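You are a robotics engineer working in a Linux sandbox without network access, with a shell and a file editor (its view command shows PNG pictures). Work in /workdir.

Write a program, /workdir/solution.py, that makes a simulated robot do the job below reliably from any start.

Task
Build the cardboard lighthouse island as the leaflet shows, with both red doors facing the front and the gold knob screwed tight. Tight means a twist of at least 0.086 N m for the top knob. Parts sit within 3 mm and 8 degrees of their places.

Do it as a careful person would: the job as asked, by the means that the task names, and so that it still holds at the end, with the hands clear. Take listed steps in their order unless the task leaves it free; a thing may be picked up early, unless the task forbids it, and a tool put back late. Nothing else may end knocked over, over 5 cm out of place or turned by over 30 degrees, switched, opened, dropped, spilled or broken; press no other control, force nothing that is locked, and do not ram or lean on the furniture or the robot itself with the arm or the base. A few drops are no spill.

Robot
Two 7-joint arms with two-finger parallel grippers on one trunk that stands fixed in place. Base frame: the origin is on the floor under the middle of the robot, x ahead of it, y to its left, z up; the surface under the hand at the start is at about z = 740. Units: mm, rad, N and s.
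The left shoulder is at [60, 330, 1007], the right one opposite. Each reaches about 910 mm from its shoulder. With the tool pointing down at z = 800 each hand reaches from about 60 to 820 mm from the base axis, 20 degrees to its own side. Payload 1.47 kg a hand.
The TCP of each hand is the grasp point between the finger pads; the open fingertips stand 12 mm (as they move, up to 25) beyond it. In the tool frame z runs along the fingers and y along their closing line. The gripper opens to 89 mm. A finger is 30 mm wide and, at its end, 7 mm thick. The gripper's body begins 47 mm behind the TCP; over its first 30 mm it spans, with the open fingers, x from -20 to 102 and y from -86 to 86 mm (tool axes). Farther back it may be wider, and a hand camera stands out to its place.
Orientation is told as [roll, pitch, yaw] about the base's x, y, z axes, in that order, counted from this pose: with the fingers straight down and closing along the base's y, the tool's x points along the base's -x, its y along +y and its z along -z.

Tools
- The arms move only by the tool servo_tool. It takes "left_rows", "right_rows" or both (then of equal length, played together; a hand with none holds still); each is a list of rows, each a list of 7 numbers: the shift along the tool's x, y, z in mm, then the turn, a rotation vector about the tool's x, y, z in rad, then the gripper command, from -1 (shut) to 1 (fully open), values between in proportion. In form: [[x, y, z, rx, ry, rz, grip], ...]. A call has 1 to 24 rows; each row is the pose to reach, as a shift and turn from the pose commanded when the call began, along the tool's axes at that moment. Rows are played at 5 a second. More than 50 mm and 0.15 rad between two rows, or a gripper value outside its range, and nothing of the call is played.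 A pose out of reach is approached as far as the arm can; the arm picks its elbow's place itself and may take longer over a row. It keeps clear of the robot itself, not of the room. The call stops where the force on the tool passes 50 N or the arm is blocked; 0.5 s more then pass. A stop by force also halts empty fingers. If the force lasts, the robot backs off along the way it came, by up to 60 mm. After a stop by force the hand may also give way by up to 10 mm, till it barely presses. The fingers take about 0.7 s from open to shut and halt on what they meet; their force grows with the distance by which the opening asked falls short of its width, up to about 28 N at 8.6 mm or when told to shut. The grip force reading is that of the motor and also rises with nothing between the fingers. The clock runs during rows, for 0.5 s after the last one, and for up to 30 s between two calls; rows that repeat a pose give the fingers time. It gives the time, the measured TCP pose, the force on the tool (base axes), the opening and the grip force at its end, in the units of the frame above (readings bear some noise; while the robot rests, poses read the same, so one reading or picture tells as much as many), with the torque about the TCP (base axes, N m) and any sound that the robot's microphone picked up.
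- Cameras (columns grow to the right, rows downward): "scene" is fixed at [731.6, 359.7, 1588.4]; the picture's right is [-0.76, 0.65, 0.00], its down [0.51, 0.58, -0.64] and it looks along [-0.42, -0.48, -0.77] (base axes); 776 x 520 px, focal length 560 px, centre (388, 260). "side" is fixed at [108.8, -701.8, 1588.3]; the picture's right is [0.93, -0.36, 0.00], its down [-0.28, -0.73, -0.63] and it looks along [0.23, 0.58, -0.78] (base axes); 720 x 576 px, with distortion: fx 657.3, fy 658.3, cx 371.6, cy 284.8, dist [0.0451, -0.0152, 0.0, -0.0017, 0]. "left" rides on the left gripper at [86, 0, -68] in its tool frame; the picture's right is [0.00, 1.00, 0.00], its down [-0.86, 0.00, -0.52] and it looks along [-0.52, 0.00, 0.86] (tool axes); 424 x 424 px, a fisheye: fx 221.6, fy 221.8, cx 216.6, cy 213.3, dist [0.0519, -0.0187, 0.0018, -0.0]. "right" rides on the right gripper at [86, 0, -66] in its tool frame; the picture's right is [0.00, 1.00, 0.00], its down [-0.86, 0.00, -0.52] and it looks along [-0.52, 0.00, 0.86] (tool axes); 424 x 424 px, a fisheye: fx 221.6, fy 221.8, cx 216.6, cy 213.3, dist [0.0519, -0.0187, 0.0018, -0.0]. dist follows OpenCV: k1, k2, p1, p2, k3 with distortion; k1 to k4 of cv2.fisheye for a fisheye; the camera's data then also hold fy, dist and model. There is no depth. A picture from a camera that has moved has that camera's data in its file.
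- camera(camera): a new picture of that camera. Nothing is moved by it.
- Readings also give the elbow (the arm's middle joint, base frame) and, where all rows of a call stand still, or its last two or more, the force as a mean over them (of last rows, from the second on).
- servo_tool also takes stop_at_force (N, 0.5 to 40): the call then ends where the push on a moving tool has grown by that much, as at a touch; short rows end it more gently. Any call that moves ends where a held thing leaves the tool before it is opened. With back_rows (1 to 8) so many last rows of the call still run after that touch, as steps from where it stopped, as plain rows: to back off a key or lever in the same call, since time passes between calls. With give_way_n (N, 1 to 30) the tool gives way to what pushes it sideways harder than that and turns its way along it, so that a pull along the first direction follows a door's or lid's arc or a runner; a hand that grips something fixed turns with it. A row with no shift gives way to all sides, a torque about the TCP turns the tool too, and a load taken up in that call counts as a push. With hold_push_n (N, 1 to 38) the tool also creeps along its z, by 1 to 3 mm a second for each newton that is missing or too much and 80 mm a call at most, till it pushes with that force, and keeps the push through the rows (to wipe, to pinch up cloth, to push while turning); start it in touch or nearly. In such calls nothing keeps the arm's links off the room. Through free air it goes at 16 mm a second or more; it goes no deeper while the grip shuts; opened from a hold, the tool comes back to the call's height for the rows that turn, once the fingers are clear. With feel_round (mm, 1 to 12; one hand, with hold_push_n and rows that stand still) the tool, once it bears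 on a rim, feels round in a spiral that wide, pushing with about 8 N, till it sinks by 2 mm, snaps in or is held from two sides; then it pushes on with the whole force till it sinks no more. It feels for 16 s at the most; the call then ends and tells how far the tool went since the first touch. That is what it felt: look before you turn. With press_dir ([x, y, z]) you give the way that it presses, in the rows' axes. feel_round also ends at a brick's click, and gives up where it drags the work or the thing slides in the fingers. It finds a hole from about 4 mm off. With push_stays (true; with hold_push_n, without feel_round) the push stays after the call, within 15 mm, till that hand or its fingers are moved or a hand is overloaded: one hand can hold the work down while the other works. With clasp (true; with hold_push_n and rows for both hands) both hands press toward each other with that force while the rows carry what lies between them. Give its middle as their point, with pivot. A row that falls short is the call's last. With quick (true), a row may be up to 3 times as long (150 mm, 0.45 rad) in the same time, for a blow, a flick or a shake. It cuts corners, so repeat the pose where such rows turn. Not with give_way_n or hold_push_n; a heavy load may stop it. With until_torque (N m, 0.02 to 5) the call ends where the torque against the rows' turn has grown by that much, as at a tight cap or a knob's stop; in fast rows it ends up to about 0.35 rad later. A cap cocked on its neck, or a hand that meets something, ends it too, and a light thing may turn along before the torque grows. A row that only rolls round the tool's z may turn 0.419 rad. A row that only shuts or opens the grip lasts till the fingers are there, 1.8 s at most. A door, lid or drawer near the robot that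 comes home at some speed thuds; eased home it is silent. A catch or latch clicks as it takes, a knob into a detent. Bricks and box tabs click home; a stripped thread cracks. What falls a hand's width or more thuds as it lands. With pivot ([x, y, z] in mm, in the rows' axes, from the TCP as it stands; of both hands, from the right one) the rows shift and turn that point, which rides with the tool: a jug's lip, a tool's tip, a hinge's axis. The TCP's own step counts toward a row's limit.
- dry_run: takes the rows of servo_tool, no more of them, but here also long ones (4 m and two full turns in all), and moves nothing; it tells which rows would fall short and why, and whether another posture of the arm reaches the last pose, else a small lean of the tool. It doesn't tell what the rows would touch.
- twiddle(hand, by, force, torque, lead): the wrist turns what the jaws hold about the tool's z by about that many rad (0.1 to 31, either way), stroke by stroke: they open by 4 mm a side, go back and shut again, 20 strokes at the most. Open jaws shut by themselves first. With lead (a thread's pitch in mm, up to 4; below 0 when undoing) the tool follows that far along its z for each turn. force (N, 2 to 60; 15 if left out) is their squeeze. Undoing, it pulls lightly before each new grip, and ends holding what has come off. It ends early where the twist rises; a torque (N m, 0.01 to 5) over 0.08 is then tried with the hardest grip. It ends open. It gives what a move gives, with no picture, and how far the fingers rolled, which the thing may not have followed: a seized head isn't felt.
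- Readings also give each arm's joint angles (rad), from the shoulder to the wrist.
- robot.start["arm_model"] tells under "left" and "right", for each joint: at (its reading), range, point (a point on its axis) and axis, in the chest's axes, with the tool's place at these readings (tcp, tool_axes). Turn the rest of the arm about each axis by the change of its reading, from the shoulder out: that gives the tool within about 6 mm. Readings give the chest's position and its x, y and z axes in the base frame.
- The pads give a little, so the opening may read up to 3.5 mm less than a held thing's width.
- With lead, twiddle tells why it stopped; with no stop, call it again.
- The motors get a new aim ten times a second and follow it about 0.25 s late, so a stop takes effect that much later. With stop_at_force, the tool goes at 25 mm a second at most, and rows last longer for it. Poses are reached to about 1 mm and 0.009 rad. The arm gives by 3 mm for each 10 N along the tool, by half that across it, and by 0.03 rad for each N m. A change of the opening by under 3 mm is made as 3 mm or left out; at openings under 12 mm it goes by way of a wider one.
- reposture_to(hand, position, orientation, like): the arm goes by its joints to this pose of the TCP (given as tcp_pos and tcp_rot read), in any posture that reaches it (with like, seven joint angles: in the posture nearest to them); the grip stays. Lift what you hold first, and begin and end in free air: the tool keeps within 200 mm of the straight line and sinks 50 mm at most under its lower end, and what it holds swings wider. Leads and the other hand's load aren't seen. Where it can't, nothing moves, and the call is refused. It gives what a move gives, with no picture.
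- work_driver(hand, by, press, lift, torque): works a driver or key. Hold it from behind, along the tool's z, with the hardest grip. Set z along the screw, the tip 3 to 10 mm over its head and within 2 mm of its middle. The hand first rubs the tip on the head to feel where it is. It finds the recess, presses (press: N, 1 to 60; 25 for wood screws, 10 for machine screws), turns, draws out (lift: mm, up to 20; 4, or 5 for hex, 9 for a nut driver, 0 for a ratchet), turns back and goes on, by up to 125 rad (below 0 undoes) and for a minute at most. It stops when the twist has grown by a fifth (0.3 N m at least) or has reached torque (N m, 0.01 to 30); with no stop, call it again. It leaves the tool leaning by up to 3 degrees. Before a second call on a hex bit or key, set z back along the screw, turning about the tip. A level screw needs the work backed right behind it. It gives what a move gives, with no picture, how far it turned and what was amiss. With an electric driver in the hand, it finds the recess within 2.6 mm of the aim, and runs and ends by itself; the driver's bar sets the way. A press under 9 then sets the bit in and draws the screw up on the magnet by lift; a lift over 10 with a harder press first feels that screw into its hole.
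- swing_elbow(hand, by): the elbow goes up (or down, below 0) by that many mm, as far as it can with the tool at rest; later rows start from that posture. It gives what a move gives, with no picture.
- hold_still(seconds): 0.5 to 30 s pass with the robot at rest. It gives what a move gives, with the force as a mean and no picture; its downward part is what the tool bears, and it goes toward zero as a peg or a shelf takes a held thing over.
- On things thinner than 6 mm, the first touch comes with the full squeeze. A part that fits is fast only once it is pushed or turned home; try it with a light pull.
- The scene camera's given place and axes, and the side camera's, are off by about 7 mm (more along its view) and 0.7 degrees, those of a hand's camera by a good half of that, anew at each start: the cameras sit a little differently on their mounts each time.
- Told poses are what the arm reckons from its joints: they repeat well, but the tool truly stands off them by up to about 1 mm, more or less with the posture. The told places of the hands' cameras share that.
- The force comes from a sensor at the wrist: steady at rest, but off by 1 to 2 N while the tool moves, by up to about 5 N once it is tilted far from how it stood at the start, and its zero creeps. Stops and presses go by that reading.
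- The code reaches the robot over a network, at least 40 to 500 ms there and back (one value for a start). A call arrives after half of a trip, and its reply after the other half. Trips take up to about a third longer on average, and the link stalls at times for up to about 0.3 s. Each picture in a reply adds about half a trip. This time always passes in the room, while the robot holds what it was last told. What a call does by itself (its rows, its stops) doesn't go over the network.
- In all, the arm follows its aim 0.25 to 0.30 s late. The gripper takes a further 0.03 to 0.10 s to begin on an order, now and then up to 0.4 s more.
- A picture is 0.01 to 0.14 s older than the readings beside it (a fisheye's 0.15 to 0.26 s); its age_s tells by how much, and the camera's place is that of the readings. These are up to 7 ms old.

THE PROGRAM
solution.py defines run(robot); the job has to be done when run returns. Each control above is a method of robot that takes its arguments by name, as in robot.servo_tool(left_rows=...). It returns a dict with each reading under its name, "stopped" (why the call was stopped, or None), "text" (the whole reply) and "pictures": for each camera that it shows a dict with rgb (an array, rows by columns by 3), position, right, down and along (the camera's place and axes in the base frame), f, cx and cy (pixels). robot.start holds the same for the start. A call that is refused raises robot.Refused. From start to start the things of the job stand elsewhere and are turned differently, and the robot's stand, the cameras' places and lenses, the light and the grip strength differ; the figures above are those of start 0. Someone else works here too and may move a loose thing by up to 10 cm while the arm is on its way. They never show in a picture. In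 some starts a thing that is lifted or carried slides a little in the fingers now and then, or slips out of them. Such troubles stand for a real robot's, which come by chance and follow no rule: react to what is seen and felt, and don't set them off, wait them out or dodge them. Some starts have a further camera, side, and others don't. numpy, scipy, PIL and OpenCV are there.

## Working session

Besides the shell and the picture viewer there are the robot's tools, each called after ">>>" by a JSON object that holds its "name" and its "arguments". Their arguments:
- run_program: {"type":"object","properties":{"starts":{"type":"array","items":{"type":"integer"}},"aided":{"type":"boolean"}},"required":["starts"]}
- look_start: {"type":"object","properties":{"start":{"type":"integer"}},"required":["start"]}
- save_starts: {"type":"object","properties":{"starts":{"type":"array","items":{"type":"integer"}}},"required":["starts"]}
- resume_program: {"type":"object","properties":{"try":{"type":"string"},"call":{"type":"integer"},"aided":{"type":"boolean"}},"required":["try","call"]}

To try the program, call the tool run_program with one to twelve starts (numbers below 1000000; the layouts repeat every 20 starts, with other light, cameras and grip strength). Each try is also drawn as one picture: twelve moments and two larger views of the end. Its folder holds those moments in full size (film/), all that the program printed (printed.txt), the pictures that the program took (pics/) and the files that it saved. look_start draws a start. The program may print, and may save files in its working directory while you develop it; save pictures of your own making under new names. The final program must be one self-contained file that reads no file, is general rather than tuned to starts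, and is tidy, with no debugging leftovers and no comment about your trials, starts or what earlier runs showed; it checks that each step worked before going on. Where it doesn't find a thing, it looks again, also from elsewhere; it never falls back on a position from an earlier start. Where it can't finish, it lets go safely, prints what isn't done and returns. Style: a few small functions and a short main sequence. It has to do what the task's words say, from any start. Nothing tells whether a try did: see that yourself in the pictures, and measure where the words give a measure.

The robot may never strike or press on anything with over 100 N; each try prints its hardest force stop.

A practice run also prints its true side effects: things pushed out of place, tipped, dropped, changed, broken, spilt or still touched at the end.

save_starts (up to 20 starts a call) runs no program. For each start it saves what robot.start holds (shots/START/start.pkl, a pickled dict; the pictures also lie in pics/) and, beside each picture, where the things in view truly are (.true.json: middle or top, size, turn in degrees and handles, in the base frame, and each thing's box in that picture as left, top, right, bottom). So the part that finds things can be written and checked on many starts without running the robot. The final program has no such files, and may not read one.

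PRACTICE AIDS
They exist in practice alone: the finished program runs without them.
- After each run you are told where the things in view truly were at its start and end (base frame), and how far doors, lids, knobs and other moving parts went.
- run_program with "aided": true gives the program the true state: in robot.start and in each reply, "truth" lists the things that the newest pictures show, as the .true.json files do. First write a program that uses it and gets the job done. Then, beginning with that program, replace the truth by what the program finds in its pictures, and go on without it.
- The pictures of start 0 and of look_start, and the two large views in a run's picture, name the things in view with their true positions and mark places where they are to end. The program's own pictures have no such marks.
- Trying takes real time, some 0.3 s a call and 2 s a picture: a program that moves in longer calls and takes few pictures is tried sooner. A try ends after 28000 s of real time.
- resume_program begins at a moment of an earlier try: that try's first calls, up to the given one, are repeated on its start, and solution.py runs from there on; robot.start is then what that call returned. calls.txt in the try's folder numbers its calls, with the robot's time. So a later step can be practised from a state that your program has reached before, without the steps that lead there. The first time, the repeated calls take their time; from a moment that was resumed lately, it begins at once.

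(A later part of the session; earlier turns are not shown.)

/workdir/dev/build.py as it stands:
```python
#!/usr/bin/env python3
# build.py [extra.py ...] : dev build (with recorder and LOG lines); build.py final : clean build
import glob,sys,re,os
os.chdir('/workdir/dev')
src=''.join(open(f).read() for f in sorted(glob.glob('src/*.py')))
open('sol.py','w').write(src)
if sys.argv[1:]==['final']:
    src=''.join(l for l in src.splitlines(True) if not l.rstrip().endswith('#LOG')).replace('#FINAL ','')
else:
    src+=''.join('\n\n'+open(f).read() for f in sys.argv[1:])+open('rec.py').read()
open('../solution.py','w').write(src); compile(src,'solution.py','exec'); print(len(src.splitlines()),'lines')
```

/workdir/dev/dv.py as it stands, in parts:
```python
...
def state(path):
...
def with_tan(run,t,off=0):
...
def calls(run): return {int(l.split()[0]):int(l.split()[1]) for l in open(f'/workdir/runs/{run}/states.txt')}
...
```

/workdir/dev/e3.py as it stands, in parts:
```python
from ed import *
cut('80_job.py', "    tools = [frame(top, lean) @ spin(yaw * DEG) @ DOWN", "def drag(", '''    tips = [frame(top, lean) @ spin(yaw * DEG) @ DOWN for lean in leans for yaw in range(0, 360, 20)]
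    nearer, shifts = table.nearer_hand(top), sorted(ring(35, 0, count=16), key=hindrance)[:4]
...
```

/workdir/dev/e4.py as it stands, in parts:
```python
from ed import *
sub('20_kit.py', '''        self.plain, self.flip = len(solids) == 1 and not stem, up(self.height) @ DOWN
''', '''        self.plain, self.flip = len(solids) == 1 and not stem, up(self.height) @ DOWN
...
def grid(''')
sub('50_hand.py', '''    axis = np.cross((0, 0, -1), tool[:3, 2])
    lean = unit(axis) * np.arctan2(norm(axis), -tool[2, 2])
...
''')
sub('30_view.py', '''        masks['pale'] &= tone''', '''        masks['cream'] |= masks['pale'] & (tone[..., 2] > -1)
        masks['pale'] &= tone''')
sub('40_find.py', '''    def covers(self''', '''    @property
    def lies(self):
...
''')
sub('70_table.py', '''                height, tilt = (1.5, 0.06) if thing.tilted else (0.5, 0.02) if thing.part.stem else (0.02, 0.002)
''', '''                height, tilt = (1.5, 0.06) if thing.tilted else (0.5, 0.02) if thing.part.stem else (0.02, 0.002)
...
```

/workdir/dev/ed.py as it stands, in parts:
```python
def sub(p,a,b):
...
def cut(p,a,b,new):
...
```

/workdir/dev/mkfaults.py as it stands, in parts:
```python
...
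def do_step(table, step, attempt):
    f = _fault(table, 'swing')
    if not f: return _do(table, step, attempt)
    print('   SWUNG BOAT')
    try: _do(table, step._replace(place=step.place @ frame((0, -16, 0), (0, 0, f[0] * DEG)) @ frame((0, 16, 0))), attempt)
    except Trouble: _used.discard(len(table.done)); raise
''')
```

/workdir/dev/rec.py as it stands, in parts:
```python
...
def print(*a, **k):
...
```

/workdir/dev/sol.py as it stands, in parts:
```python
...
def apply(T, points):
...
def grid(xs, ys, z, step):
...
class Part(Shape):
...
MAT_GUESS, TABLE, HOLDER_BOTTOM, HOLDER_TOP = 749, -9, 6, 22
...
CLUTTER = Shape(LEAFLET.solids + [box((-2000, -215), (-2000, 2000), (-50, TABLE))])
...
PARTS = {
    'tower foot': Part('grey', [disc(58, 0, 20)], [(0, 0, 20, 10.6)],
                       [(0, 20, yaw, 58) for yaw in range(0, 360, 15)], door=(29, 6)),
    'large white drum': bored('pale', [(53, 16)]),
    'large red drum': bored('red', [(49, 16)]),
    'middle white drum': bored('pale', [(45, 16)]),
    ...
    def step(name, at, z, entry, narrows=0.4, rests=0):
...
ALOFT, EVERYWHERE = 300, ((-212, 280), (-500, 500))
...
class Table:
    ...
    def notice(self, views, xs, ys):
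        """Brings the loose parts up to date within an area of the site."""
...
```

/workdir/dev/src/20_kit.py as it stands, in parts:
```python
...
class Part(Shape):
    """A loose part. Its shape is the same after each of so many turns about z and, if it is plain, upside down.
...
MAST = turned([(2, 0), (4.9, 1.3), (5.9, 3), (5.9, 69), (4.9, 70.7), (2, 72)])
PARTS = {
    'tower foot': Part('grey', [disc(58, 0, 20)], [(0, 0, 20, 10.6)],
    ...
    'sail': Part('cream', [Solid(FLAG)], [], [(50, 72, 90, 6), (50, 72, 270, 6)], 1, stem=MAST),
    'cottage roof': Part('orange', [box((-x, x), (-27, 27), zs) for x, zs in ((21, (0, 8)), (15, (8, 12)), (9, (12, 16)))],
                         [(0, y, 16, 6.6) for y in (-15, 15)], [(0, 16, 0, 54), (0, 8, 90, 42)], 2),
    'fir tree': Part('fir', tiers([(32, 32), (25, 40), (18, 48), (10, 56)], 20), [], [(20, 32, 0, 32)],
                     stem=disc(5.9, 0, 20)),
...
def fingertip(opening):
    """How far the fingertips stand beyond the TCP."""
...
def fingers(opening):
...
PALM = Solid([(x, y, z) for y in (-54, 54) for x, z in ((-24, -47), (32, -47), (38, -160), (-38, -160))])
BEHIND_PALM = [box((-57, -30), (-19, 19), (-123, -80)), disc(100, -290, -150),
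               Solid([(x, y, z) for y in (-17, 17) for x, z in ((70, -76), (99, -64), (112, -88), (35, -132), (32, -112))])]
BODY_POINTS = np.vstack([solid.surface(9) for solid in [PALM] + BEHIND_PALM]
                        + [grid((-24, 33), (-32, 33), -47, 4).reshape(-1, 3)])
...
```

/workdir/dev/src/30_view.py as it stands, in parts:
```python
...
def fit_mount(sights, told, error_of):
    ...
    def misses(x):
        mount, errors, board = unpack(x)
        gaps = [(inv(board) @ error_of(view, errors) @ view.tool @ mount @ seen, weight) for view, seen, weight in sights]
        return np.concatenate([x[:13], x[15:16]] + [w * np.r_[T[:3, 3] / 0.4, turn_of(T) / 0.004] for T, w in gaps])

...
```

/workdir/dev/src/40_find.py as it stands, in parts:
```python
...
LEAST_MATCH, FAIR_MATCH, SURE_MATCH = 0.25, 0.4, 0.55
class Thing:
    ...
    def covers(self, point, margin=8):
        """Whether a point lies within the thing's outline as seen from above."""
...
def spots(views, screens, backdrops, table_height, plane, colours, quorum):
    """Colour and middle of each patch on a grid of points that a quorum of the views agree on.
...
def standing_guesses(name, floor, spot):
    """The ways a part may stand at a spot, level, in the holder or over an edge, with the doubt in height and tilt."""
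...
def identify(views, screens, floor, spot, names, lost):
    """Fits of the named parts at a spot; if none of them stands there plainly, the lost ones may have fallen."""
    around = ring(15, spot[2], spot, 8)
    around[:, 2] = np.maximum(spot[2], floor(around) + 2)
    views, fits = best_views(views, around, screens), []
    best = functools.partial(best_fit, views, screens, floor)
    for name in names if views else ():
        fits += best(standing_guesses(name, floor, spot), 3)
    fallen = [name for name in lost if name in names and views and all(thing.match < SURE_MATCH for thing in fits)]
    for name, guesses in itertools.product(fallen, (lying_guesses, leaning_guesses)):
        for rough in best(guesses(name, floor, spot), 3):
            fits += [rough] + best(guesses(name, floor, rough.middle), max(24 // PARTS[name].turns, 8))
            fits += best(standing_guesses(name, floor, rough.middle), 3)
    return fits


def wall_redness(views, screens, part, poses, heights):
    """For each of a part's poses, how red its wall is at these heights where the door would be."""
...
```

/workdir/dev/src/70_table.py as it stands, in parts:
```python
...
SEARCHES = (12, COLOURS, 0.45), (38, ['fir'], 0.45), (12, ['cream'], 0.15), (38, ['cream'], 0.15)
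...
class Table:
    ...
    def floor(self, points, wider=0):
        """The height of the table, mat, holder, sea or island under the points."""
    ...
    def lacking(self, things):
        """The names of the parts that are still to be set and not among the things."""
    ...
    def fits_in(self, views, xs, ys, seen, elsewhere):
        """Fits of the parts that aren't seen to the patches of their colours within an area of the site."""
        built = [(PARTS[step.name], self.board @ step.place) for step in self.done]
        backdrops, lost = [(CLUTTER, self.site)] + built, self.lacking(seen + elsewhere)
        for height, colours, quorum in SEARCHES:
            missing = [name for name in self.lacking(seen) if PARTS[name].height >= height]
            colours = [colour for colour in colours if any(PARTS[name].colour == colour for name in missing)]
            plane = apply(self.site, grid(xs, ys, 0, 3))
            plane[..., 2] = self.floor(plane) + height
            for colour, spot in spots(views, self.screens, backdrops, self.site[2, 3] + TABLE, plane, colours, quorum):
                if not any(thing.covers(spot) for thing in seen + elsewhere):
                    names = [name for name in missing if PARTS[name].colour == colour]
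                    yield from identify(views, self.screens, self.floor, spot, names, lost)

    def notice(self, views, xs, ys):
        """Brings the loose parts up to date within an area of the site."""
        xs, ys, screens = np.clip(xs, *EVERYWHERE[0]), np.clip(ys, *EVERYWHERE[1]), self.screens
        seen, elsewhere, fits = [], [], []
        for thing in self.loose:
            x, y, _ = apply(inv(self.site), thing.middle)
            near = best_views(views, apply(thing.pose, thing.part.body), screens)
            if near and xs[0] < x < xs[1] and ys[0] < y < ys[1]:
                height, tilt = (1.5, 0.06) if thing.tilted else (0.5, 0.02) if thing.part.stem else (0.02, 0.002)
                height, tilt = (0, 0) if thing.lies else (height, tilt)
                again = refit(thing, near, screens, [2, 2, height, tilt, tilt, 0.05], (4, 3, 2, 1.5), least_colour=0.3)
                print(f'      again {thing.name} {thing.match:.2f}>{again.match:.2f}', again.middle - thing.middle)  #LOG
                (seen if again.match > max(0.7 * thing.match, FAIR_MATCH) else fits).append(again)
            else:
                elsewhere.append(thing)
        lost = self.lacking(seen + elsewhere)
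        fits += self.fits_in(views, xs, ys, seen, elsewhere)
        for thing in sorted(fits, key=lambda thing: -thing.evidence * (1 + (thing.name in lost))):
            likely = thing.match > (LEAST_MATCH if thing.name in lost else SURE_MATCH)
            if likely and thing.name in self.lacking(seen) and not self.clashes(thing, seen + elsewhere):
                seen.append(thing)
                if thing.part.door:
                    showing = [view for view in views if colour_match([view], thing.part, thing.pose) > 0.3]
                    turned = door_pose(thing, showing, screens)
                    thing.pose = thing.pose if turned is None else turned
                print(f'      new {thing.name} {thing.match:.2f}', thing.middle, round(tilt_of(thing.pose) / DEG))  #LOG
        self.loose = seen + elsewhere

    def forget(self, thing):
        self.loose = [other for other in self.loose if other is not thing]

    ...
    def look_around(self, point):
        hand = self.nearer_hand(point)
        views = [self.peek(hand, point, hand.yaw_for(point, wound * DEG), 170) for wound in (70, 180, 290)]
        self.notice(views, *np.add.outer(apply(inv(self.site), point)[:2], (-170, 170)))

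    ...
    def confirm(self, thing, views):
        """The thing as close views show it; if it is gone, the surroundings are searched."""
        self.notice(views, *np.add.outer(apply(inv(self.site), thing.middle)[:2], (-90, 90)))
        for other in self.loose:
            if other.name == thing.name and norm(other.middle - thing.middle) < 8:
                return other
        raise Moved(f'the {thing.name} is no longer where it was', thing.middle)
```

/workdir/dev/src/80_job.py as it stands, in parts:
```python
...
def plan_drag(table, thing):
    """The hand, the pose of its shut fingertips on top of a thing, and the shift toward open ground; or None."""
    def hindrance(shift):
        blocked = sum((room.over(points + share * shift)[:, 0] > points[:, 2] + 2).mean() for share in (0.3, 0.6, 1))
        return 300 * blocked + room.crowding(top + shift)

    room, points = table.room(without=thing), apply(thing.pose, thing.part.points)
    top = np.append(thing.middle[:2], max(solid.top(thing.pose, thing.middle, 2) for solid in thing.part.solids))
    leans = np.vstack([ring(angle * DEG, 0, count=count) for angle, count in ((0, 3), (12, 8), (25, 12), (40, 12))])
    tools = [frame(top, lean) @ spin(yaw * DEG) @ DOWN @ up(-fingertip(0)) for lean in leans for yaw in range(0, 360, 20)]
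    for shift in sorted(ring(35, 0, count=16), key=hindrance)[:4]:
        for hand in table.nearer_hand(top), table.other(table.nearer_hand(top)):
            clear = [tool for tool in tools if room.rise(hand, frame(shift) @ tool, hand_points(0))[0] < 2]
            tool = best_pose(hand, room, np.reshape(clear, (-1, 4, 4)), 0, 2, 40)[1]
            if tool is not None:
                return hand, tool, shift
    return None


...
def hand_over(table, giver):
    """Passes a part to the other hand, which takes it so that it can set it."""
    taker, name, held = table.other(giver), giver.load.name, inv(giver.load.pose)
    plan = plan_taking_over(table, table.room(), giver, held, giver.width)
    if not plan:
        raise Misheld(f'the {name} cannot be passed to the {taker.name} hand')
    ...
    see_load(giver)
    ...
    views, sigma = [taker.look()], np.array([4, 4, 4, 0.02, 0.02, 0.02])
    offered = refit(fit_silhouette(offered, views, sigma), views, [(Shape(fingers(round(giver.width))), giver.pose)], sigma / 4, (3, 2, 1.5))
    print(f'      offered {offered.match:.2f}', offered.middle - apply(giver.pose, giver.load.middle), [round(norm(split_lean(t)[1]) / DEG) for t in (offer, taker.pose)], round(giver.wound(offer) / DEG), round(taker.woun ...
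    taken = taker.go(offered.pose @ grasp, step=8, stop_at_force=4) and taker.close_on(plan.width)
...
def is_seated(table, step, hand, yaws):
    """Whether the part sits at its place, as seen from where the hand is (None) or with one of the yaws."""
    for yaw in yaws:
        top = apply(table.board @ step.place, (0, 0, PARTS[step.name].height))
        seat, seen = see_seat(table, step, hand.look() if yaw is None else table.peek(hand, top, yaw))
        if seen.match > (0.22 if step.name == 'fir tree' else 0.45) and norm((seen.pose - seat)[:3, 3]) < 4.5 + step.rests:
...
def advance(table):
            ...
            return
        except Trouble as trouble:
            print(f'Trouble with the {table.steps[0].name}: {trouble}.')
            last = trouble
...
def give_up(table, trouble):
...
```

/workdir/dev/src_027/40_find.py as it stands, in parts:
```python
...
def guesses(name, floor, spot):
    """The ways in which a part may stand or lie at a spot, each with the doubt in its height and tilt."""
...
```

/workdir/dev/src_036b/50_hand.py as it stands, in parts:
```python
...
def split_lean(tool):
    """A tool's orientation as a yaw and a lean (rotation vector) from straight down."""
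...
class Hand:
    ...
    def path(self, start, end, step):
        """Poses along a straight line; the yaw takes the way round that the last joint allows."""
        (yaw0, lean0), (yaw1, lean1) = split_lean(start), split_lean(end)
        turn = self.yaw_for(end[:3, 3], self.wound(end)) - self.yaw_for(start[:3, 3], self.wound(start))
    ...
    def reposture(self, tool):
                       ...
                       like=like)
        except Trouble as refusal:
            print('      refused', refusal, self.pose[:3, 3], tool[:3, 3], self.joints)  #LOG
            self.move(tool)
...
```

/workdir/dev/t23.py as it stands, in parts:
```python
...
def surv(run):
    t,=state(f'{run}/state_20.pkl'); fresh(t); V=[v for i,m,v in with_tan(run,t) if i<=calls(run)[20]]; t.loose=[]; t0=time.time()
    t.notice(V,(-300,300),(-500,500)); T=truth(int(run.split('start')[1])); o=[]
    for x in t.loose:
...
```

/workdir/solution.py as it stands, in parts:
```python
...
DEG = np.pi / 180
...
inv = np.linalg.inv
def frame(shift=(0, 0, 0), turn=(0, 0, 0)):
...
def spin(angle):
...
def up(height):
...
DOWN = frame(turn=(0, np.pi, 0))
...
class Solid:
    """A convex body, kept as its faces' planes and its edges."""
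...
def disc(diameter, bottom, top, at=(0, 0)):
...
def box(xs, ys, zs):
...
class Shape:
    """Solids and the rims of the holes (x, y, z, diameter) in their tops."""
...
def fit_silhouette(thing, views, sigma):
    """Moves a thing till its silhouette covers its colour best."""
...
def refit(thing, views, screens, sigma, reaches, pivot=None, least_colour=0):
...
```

```bash
cd /workdir/dev; pkill -f t23.py; cat > t57.py <<'E'
from dv import *
import sol
cv2.setNumThreads(1); sol.print=lambda *a,**k:None
run=sys.argv[1]; t,=state(f'{run}/state_20.pkl'); V=[v for i,m,v in with_tan(run,t) if i<=calls(run)[20]]; t.loose=[]
_id=sol.identify
def idf(views,screens,floor,spot,names,lost):
    t0=time.time(); r=_id(views,screens,floor,spot,names,lost)
    b=max(r,key=lambda x:x.evidence,default=None)
    print(f'{names[0][:8]} {spot.round().astype(int).tolist()} {time.time()-t0:.0f}s',b and f'{b.match:.2f} e{b.evidence:.0f} first {r[0].match:.2f}',end=' | ',flush=True); return r
sol.identify=idf; t0=time.time(); t.notice(V,*EVERYWHERE); print(time.time()-t0)
E
ps aux --sort=-%cpu | head -4; timeout 400 python3 t57.py 032_start100
```

```text
USER       PID %CPU %MEM    VSZ   RSS TTY      STAT START   TIME COMMAND
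root         1  0.3  0.3  67144 14708 ?        S<Ll Jan01   7:39 /process_api --firecracker-init --addr 0.0.0.0:2024 --max-ws-buffer-size 32768 --block-local-connections --log-vsock-port 5002 --control-vsock-port 5001 --listen-vsock-port 2024 --tcp-readiness-only --auth-required
root     17310  0.2  0.0      0     0 ?        I    00:02   0:16 [kdamond.0]
gallery  [237, -217, 761] 3s 0.47 e40 first 0.47 | gallery  [271, 185, 761] 0s 0.74 e176 first 0.74 | gallery  [496, 188, 761] 0s 0.60 e63 first 0.60 | fir tree [526, -299, 783] 9s 0.52 e149 first 0.52 | fir tree [614, -408, 761] 9s 0.50 e121 first 0.49 | gold kno [269, -15, 761] 5s 0.30 e22 first 0.22 | gold kno [294, -128, 761] 0s 0.57 e42 first 0.57 | tower fo [269, 185, 761] 3s 0.13 e-7 first 0.18 | tower fo [328, -227, 773] 0s None | tower fo [336, -307, 761] 3s 0.07 e-14 first 0.11 | tower fo [343, -267, 761] 2s 0.08 e-17 first 0.06 | tower fo [351, 223, 761] 3s 0.05 e-19 first 0.08 | tower fo [354, 92, 761] 0s 0.77 e222 first 0.77 | tower fo [372, -232, 761] 0s None | tower fo [395, -231, 761] 0s None | tower fo [419, -295, 761] 1s 0.06 e-10 first 0.06 | tower fo [429, 169, 761] 0s None | tower fo [441, 202, 761] 1s 0.10 e-5 first 0.07 | tower fo [497, 189, 761] 0s None | tower fo [527, -421, 783] 0s None | boat [443, -431, 761] 1s 0.56 e276 first 0.21 | boat [519, 120, 761] 1s 0.80 e191 first 0.80 | boat [613, -593, 752] 1s 0.04 e-5 first 0.04 | large wh [328, -227, 773] 0s None | large wh [339, -291, 761] 1s 0.61 e165 first 0.15 | large wh [350, 224, 761] 1s 0.73 e146 first 0.16 | large wh [354, 92, 761] 10s 0.25 e13 first 0.20 | large wh [419, -293, 761] 1s 0.68 e147 first 0.21 | large wh [439, 186, 761] 1s 0.78 e213 first 0.78 | large wh [527, -421, 783] 5s 0.13 e-4 first 0.09 | large re [251, 89, 761] 1s 0.76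 e150 first 0.25 | large re [270, -294, 761] 1s 0.68 e145 first 0.68 | large re [380, -376, 761] 1s 0.71 e130 first 0.10 | large re [439, 85, 761] 15s 0.54 e171 first 0.22 | lantern  [266, -434, 761] 0s 0.64 e96 first 0.64 | lantern  [270, -15, 761] 0s 0.65 e131 first 0.18 | lantern  [300, -128, 761] 9s 0.42 e27 first 0.14 | fir tree [522, -299, 809] 9s 0.52 e150 first 0.52 | fir tree [607, -404, 787] 9s 0.50 e126 first 0.50 | sail [235, -218, 761] 8s 0.07 e-10 first 0.10 | sail [243, -590, 752] 2s 0.02 e-9 first 0.02 | sail [261, -465, 756] 5s 0.08 e-8 first 0.07 | sail [268, 186, 761] 9s 0.10 e-11 first 0.11 | sail [286, -578, 752] 2s 0.03 e-10 first 0.05 | sail [336, -291, 761] 9s 0.14 e-7 first 0.11 | sail [337, -559, 752] 4s 0.02 e-18 first 0.04 | sail [351, 224, 761] 9s 0.20 e3 first 0.18 | sail [353, 92, 761] 5s 0.06 e-13 first 0.06 | sail [418, -293, 761] 10s 0.10 e-10 first 0.10 | sail [438, 187, 761] 5s 0.05 e-13 first 0.05 | sail [497, 189, 761] 11s 0.20 e-1 first 0.08 | sail [500, -141, 784] 3s 0.09 e-4 first 0.08 | sail [499, -79, 783] 1s 0.08 e-5 first 0.08 | sail [528, -422, 783] 1s 0.56 e105 first 0.56 | sail [238, -207, 787] 4s 0.05 e-9 first 0.11 | sail [268, -566, 778] 2s 0.03 e-12 first 0.04 | sail [268, -456, 787] 3s 0.08 e-10 first 0.05 | sail [281, 182, 787] 11s 0.18 e-3 first 0.14 | sail [342, -283, 787] 11s 0.15 e-6 first 0.15 | sail [346, -541, 778] 6s 0.02 e-16 first 0.04 | sail [355, 85, 787] 5s 0.12 e-7 first 0.12 | sail [357, 214, 787] 11s 0.13 e-9 first 0.16 | sail [421, -286, 787] 11s 0.11 e-10 first 0.14 | sail [438, 177, 787] 9s 0.10 e-6 first 0.08 | sail [493, 186, 787] 10s 0.11 e-6 first 0.07 | sail [498, 393, 778] 5s 0.14 e2 first 0.15 | sail [517, -416, 809] 9s 0.56 e104 first 0.26 | sail [609, -321, 787] 0s None | 299.3296101093292
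```

```bash
cd /workdir/dev; python3 - <<'E'
from ed import *
cut('70_table.py',"        built = [(PARTS[step.name], self.board @ step.place)","    def notice",'''        built = [(PARTS[step.name], self.board @ step.place) for step in self.done]
        backdrops, lost, fits = [(CLUTTER, self.site)] + built, self.lacking(seen + elsewhere), []
        for height, colours, quorum in SEARCHES:
            missing = [name for name in self.lacking(seen) if PARTS[name].height >= height]
            colours = [colour for colour in colours if any(PARTS[name].colour == colour for name in missing)]
            known = seen + elsewhere + [thing for thing in fits if thing.match > SURE_MATCH]
            plane = apply(self.site, grid(xs, ys, 0, 3))
            plane[..., 2] = self.floor(plane) + height
            for colour, spot in spots(views, self.screens, backdrops, self.site[2, 3] + TABLE, plane, colours, quorum):
                if not any(thing.covers(spot) for thing in known):
                    names = [name for name in missing if PARTS[name].colour == colour]
                    fits += identify(views, self.screens, self.floor, spot, names, lost)
        return fits

''')
cut('40_find.py',"        for rough in best(guesses(name, floor, spot), 3):","    return fits\n\n\ndef wall_redness","""        for rough in best(guesses(name, floor, spot), 3):
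            if rough.match > 0.1:
                fits += [rough] + best(guesses(name, floor, rough.middle), max(24 // PARTS[name].turns, 8))
                fits += best(standing_guesses(name, floor, rough.middle), 3)
""")
E
python3 build.py; nohup python3 t23.py s 032_start100 032_start103 032_start105 032_start106 033_start110 033_start111 033_start112 033_start113 033_start115 032_start101 032_start102 033_start114 > /tmp/reg.txt 2>&1 &
sleep 560; cat /tmp/reg.txt
```

```text
1929 lines
032_start100 lacking []  [118s]
032_start103 lacking [] fir tree:0.60/t114/d4 tower roof:0.45/t0/d0 [136s]
032_start105 lacking [] fir tree:0.60/t114/d3 [60s]
032_start106 lacking []  [65s]
033_start110 lacking [] fir tree:0.60/t64/d3 [91s]
033_start111 lacking [] cottage roof:0.55/t14/d1 fir tree:0.61/t114/d3 fir tree:0.66/t114/d3 lantern drum:0.78/t21/d1 [124s]
033_start112 lacking [] fir tree:0.56/t114/d4 small red drum:0.72/t28/d0 [73s]
033_start113 lacking [] cottage roof:0.59/t14/d0 fir tree:0.63/t114/d3 [97s]
033_start115 lacking [] fir tree:0.54/t72/d3 small red drum:0.74/t29/d2 [112s]
```

```bash
cd /workdir/dev; sleep 100; cat /tmp/reg.txt; ps aux | grep t23 | head -3
```

```text
032_start100 lacking []  [118s]
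032_start103 lacking [] fir tree:0.60/t114/d4 tower roof:0.45/t0/d0 [136s]
032_start105 lacking [] fir tree:0.60/t114/d3 [60s]
032_start106 lacking []  [65s]
033_start110 lacking [] fir tree:0.60/t64/d3 [91s]
033_start111 lacking [] cottage roof:0.55/t14/d1 fir tree:0.61/t114/d3 fir tree:0.66/t114/d3 lantern drum:0.78/t21/d1 [124s]
033_start112 lacking [] fir tree:0.56/t114/d4 small red drum:0.72/t28/d0 [73s]
033_start113 lacking [] cottage roof:0.59/t14/d0 fir tree:0.63/t114/d3 [97s]
033_start115 lacking [] fir tree:0.54/t72/d3 small red drum:0.74/t29/d2 [112s]
032_start101 lacking [] small red drum:0.72/t26/d1 [163s]
032_start102 lacking []  [63s]
033_start114 lacking [] small red drum:0.76/t35/d1 [105s]
agent    19044  0.0  0.0   4320  2696 ?        S    02:46   0:00 grep t23
```

```bash
cd /workdir/dev; cat > lint.py <<'E'
import ast,re,collections
s=open('/workdir/solution.py').read(); T=ast.parse(s)
for i,l in enumerate(s.splitlines(),1):
    if len(l)>120: print('long',i,len(l),l.strip()[:70])
words=collections.Counter(re.findall(r'[A-Za-z_]\w*',s))
for n in ast.walk(T):
    if isinstance(n,(ast.FunctionDef,ast.ClassDef)) and words[n.name]<2 and not n.name.startswith('__'): print('unused',n.name)
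    if isinstance(n,ast.Name) and isinstance(n.ctx,ast.Store) and words[n.id]<2: print('unused name',n.id)
    if isinstance(n,ast.Attribute) and isinstance(n.ctx,ast.Store) and words[n.attr]<2: print('unused attr',n.attr)
    if isinstance(n,ast.FunctionDef):
        st={x.id for x in ast.walk(n) if isinstance(x,ast.Name) and isinstance(x.ctx,ast.Store)}|{a.arg for a in n.args.args}|{x.name for x in ast.walk(n) if isinstance(x,ast.ExceptHandler) and x.name}
        ld={x.id for x in ast.walk(n) if isinstance(x,ast.Name) and isinstance(x.ctx,ast.Load)}
        if st-ld-{'_','self'}: print('unused local',n.name,st-ld-{'_','self'})
        if n.end_lineno-n.lineno>24: print('big',n.name,n.end_lineno-n.lineno)
import builtins
defs={x.id for x in ast.walk(T) if isinstance(x,ast.Name) and isinstance(x.ctx,ast.Store)}|{x.name for x in ast.walk(T) if isinstance(x,(ast.FunctionDef,ast.ClassDef,ast.ExceptHandler))}|{x.arg for x in ast.walk(T) if isinstance(x,ast.arg)}|{(x.asname or x.name) for x in ast.walk(T) if isinstance(x,ast.alias)}|set(dir(builtins))
print('undefined',{x.id for x in ast.walk(T) if isinstance(x,ast.Name)}-defs)
E
python3 build.py final; python3 lint.py; grep -n "print\|open(" ../solution.py
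```

```text
1864 lines
long 271 123 'cottage roof': Part('orange', [box((-x, x), (-27, 27), zs) for x, zs 
long 324 124 Solid([(x, y, z) for y in (-17, 17) for x, z in ((70, -76), (99, -64),
long 549 122 gaps = [(inv(board) @ error_of(view, errors) @ view.tool @ mount @ see
long 1475 122 tools = [frame(top, lean) @ spin(yaw * DEG) @ DOWN @ up(-fingertip(0))
long 1579 141 offered = refit(fit_silhouette(offered, views, sigma), views, [(Shape(
long 1703 123 if seen.match > (0.22 if step.name == 'fir tree' else 0.45) and norm((
big fit 25
big see_load 25
unused run
unused local path {'yaw1'}
unused local reposture {'refusal'}
unused name yaw1
undefined set()
1185:            print(f'Trying again: {trouble}.')
1788:    print('The boat is off its pegs.')
1843:            print(f'Trouble with the {table.steps[0].name}: {trouble}.')
1849:    print(f'Stopping: {trouble}. Not done:', ', '.join(step.name for step in table.steps) or 'clearing the hands')
1862:        print('The lighthouse island is built.')
```

```bash
cd /workdir/dev; python3 - <<'E'
from ed import *
sub('20_kit.py',"""    'cottage roof': Part('orange', [box((-x, x), (-27, 27), zs) for x, zs in ((21, (0, 8)), (15, (8, 12)), (9, (12, 16)))],
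                         [(0, y, 16, 6.6) for y in (-15, 15)], [(0, 16, 0, 54), (0, 8, 90, 42)], 2),
""","""    'cottage roof': Part('orange', ROOF, [(0, y, 16, 6.6) for y in (-15, 15)], [(0, 16, 0, 54), (0, 8, 90, 42)], 2),
""")
sub('20_kit.py',"PARTS = {","ROOF = [box((-x, x), (-27, 27), zs) for x, zs in ((21, (0, 8)), (15, (8, 12)), (9, (12, 16)))]\nPARTS = {")
cut('20_kit.py',"BEHIND_PALM = ","BODY_POINTS","""CAMERA = Solid([(x, y, z) for y in (-17, 17) for x, z in ((70, -76), (99, -64), (112, -88), (35, -132), (32, -112))])
BEHIND_PALM = [box((-57, -30), (-19, 19), (-123, -80)), disc(100, -290, -150), CAMERA]
""")
sub('30_view.py',"view.tool @ mount @ seen, weight) for view, seen, weight in sights]","view.tool @ mount @ seen, w) for view, seen, w in sights]")
sub('50_hand.py',"(yaw0, lean0), (yaw1, lean1) = split_lean(start), split_lean(end)","(yaw0, lean0), lean1 = split_lean(start), split_lean(end)[1]")
sub('50_hand.py',"""        except Trouble as refusal:
            print('      refused', refusal, self.pose""","""        except Trouble:
            print('      refused', self.pose""")
sub('80_job.py',"""    tools = [frame(top, lean) @ spin(yaw * DEG) @ DOWN @ up(-fingertip(0)) for lean in leans for yaw in range(0, 360, 20)]
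""","""    upright = [spin(yaw * DEG) @ DOWN @ up(-fingertip(0)) for yaw in range(0, 360, 20)]
    tools = [frame(top, lean) @ tool for lean in leans for tool in upright]
""")
sub('80_job.py',"""    offered = refit(fit_silhouette(offered, views, sigma), views, [(Shape(fingers(round(giver.width))), giver.pose)], sigma / 4, (3, 2, 1.5))
""","""    screens = [(Shape(fingers(round(giver.width))), giver.pose)]
    offered = refit(fit_silhouette(offered, views, sigma), views, screens, sigma / 4, (3, 2, 1.5))
""")
sub('80_job.py',"""    for yaw in yaws:
        top = apply(table.board @ step.place, (0, 0, PARTS[step.name].height))
""","""    least = 0.22 if step.name == 'fir tree' else 0.45
    for yaw in yaws:
        top = apply(table.board @ step.place, (0, 0, PARTS[step.name].height))
""")
sub('80_job.py',"seen.match > (0.22 if step.name == 'fir tree' else 0.45) and","seen.match > least and")
sub('70_table.py',"""        xs, ys, screens = np.clip(xs, *EVERYWHERE[0]), np.clip(ys, *EVERYWHERE[1]), self.screens
        seen, elsewhere, fits = [], [], []
""","""        screens, seen, elsewhere, fits = self.screens, [], [], []
""")
sub('70_table.py',"    def forget(self",'''    def around(self, point, radius):
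        """The area of the site round a point."""
        return [np.clip(np.clip(at, *ends) + (-radius, radius), *ends)
                for at, ends in zip(apply(inv(self.site), point), EVERYWHERE)]

    def forget(self''')
sub('70_table.py',"*np.add.outer(apply(inv(self.site), point)[:2], (-170, 170))","*self.around(point, 170)")
sub('70_table.py',"*np.add.outer(apply(inv(self.site), thing.middle)[:2], (-90, 90))","*self.around(thing.middle, 90)")
sub('80_job.py',"""    except Trouble as trouble:
        give_up(table, trouble)""","""    except Exception as trouble:
        print(__import__('traceback').format_exc()[-900:])  #LOG
        give_up(table, trouble)""")
E
sed -i 's/t.notice(V,(-300,300),(-500,500))/t.notice(V,*EVERYWHERE)/' t23.py
python3 build.py final; python3 lint.py; python3 - <<'E'
from dv import *
t,=state('036_start122/state_6.pkl'); print(t.around(np.array([500,0,770.]),90),t.around(np.array([0,900,770.]),170))
E
cat > fa.txt <<'E'
{113:{16:('drop',.5),18:('drop',.6)},
 120:{14:('drop',.2),19:('drop',.95)},
 122:{14:('slide',0,2,-10),17:('slide',0,1,-16)},
 124:{14:('drop',.6),11:('drop',.9)},
 127:{14:('drop',.4),17:('drop',.7)},
 129:{14:('drop',.75),17:('drop',.9)},
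 136:{14:('drop',.85),17:('drop',.95)},
 138:{13:('drop',.8),15:('drop',.8),10:('drop',.9)}}
E
python3 mkfaults.py fa.txt; python3 build.py faults.py; rm -rf src_037; cp -r src src_037; cp ../solution.py solution_037.py
```

```text
1871 lines
big fit 25
big see_load 25
unused run
undefined set()
[array([-105.35,   74.65]), array([-84.86,  95.14])] [array([-212.,  -42.]), array([330., 500.])]
1977 lines
```

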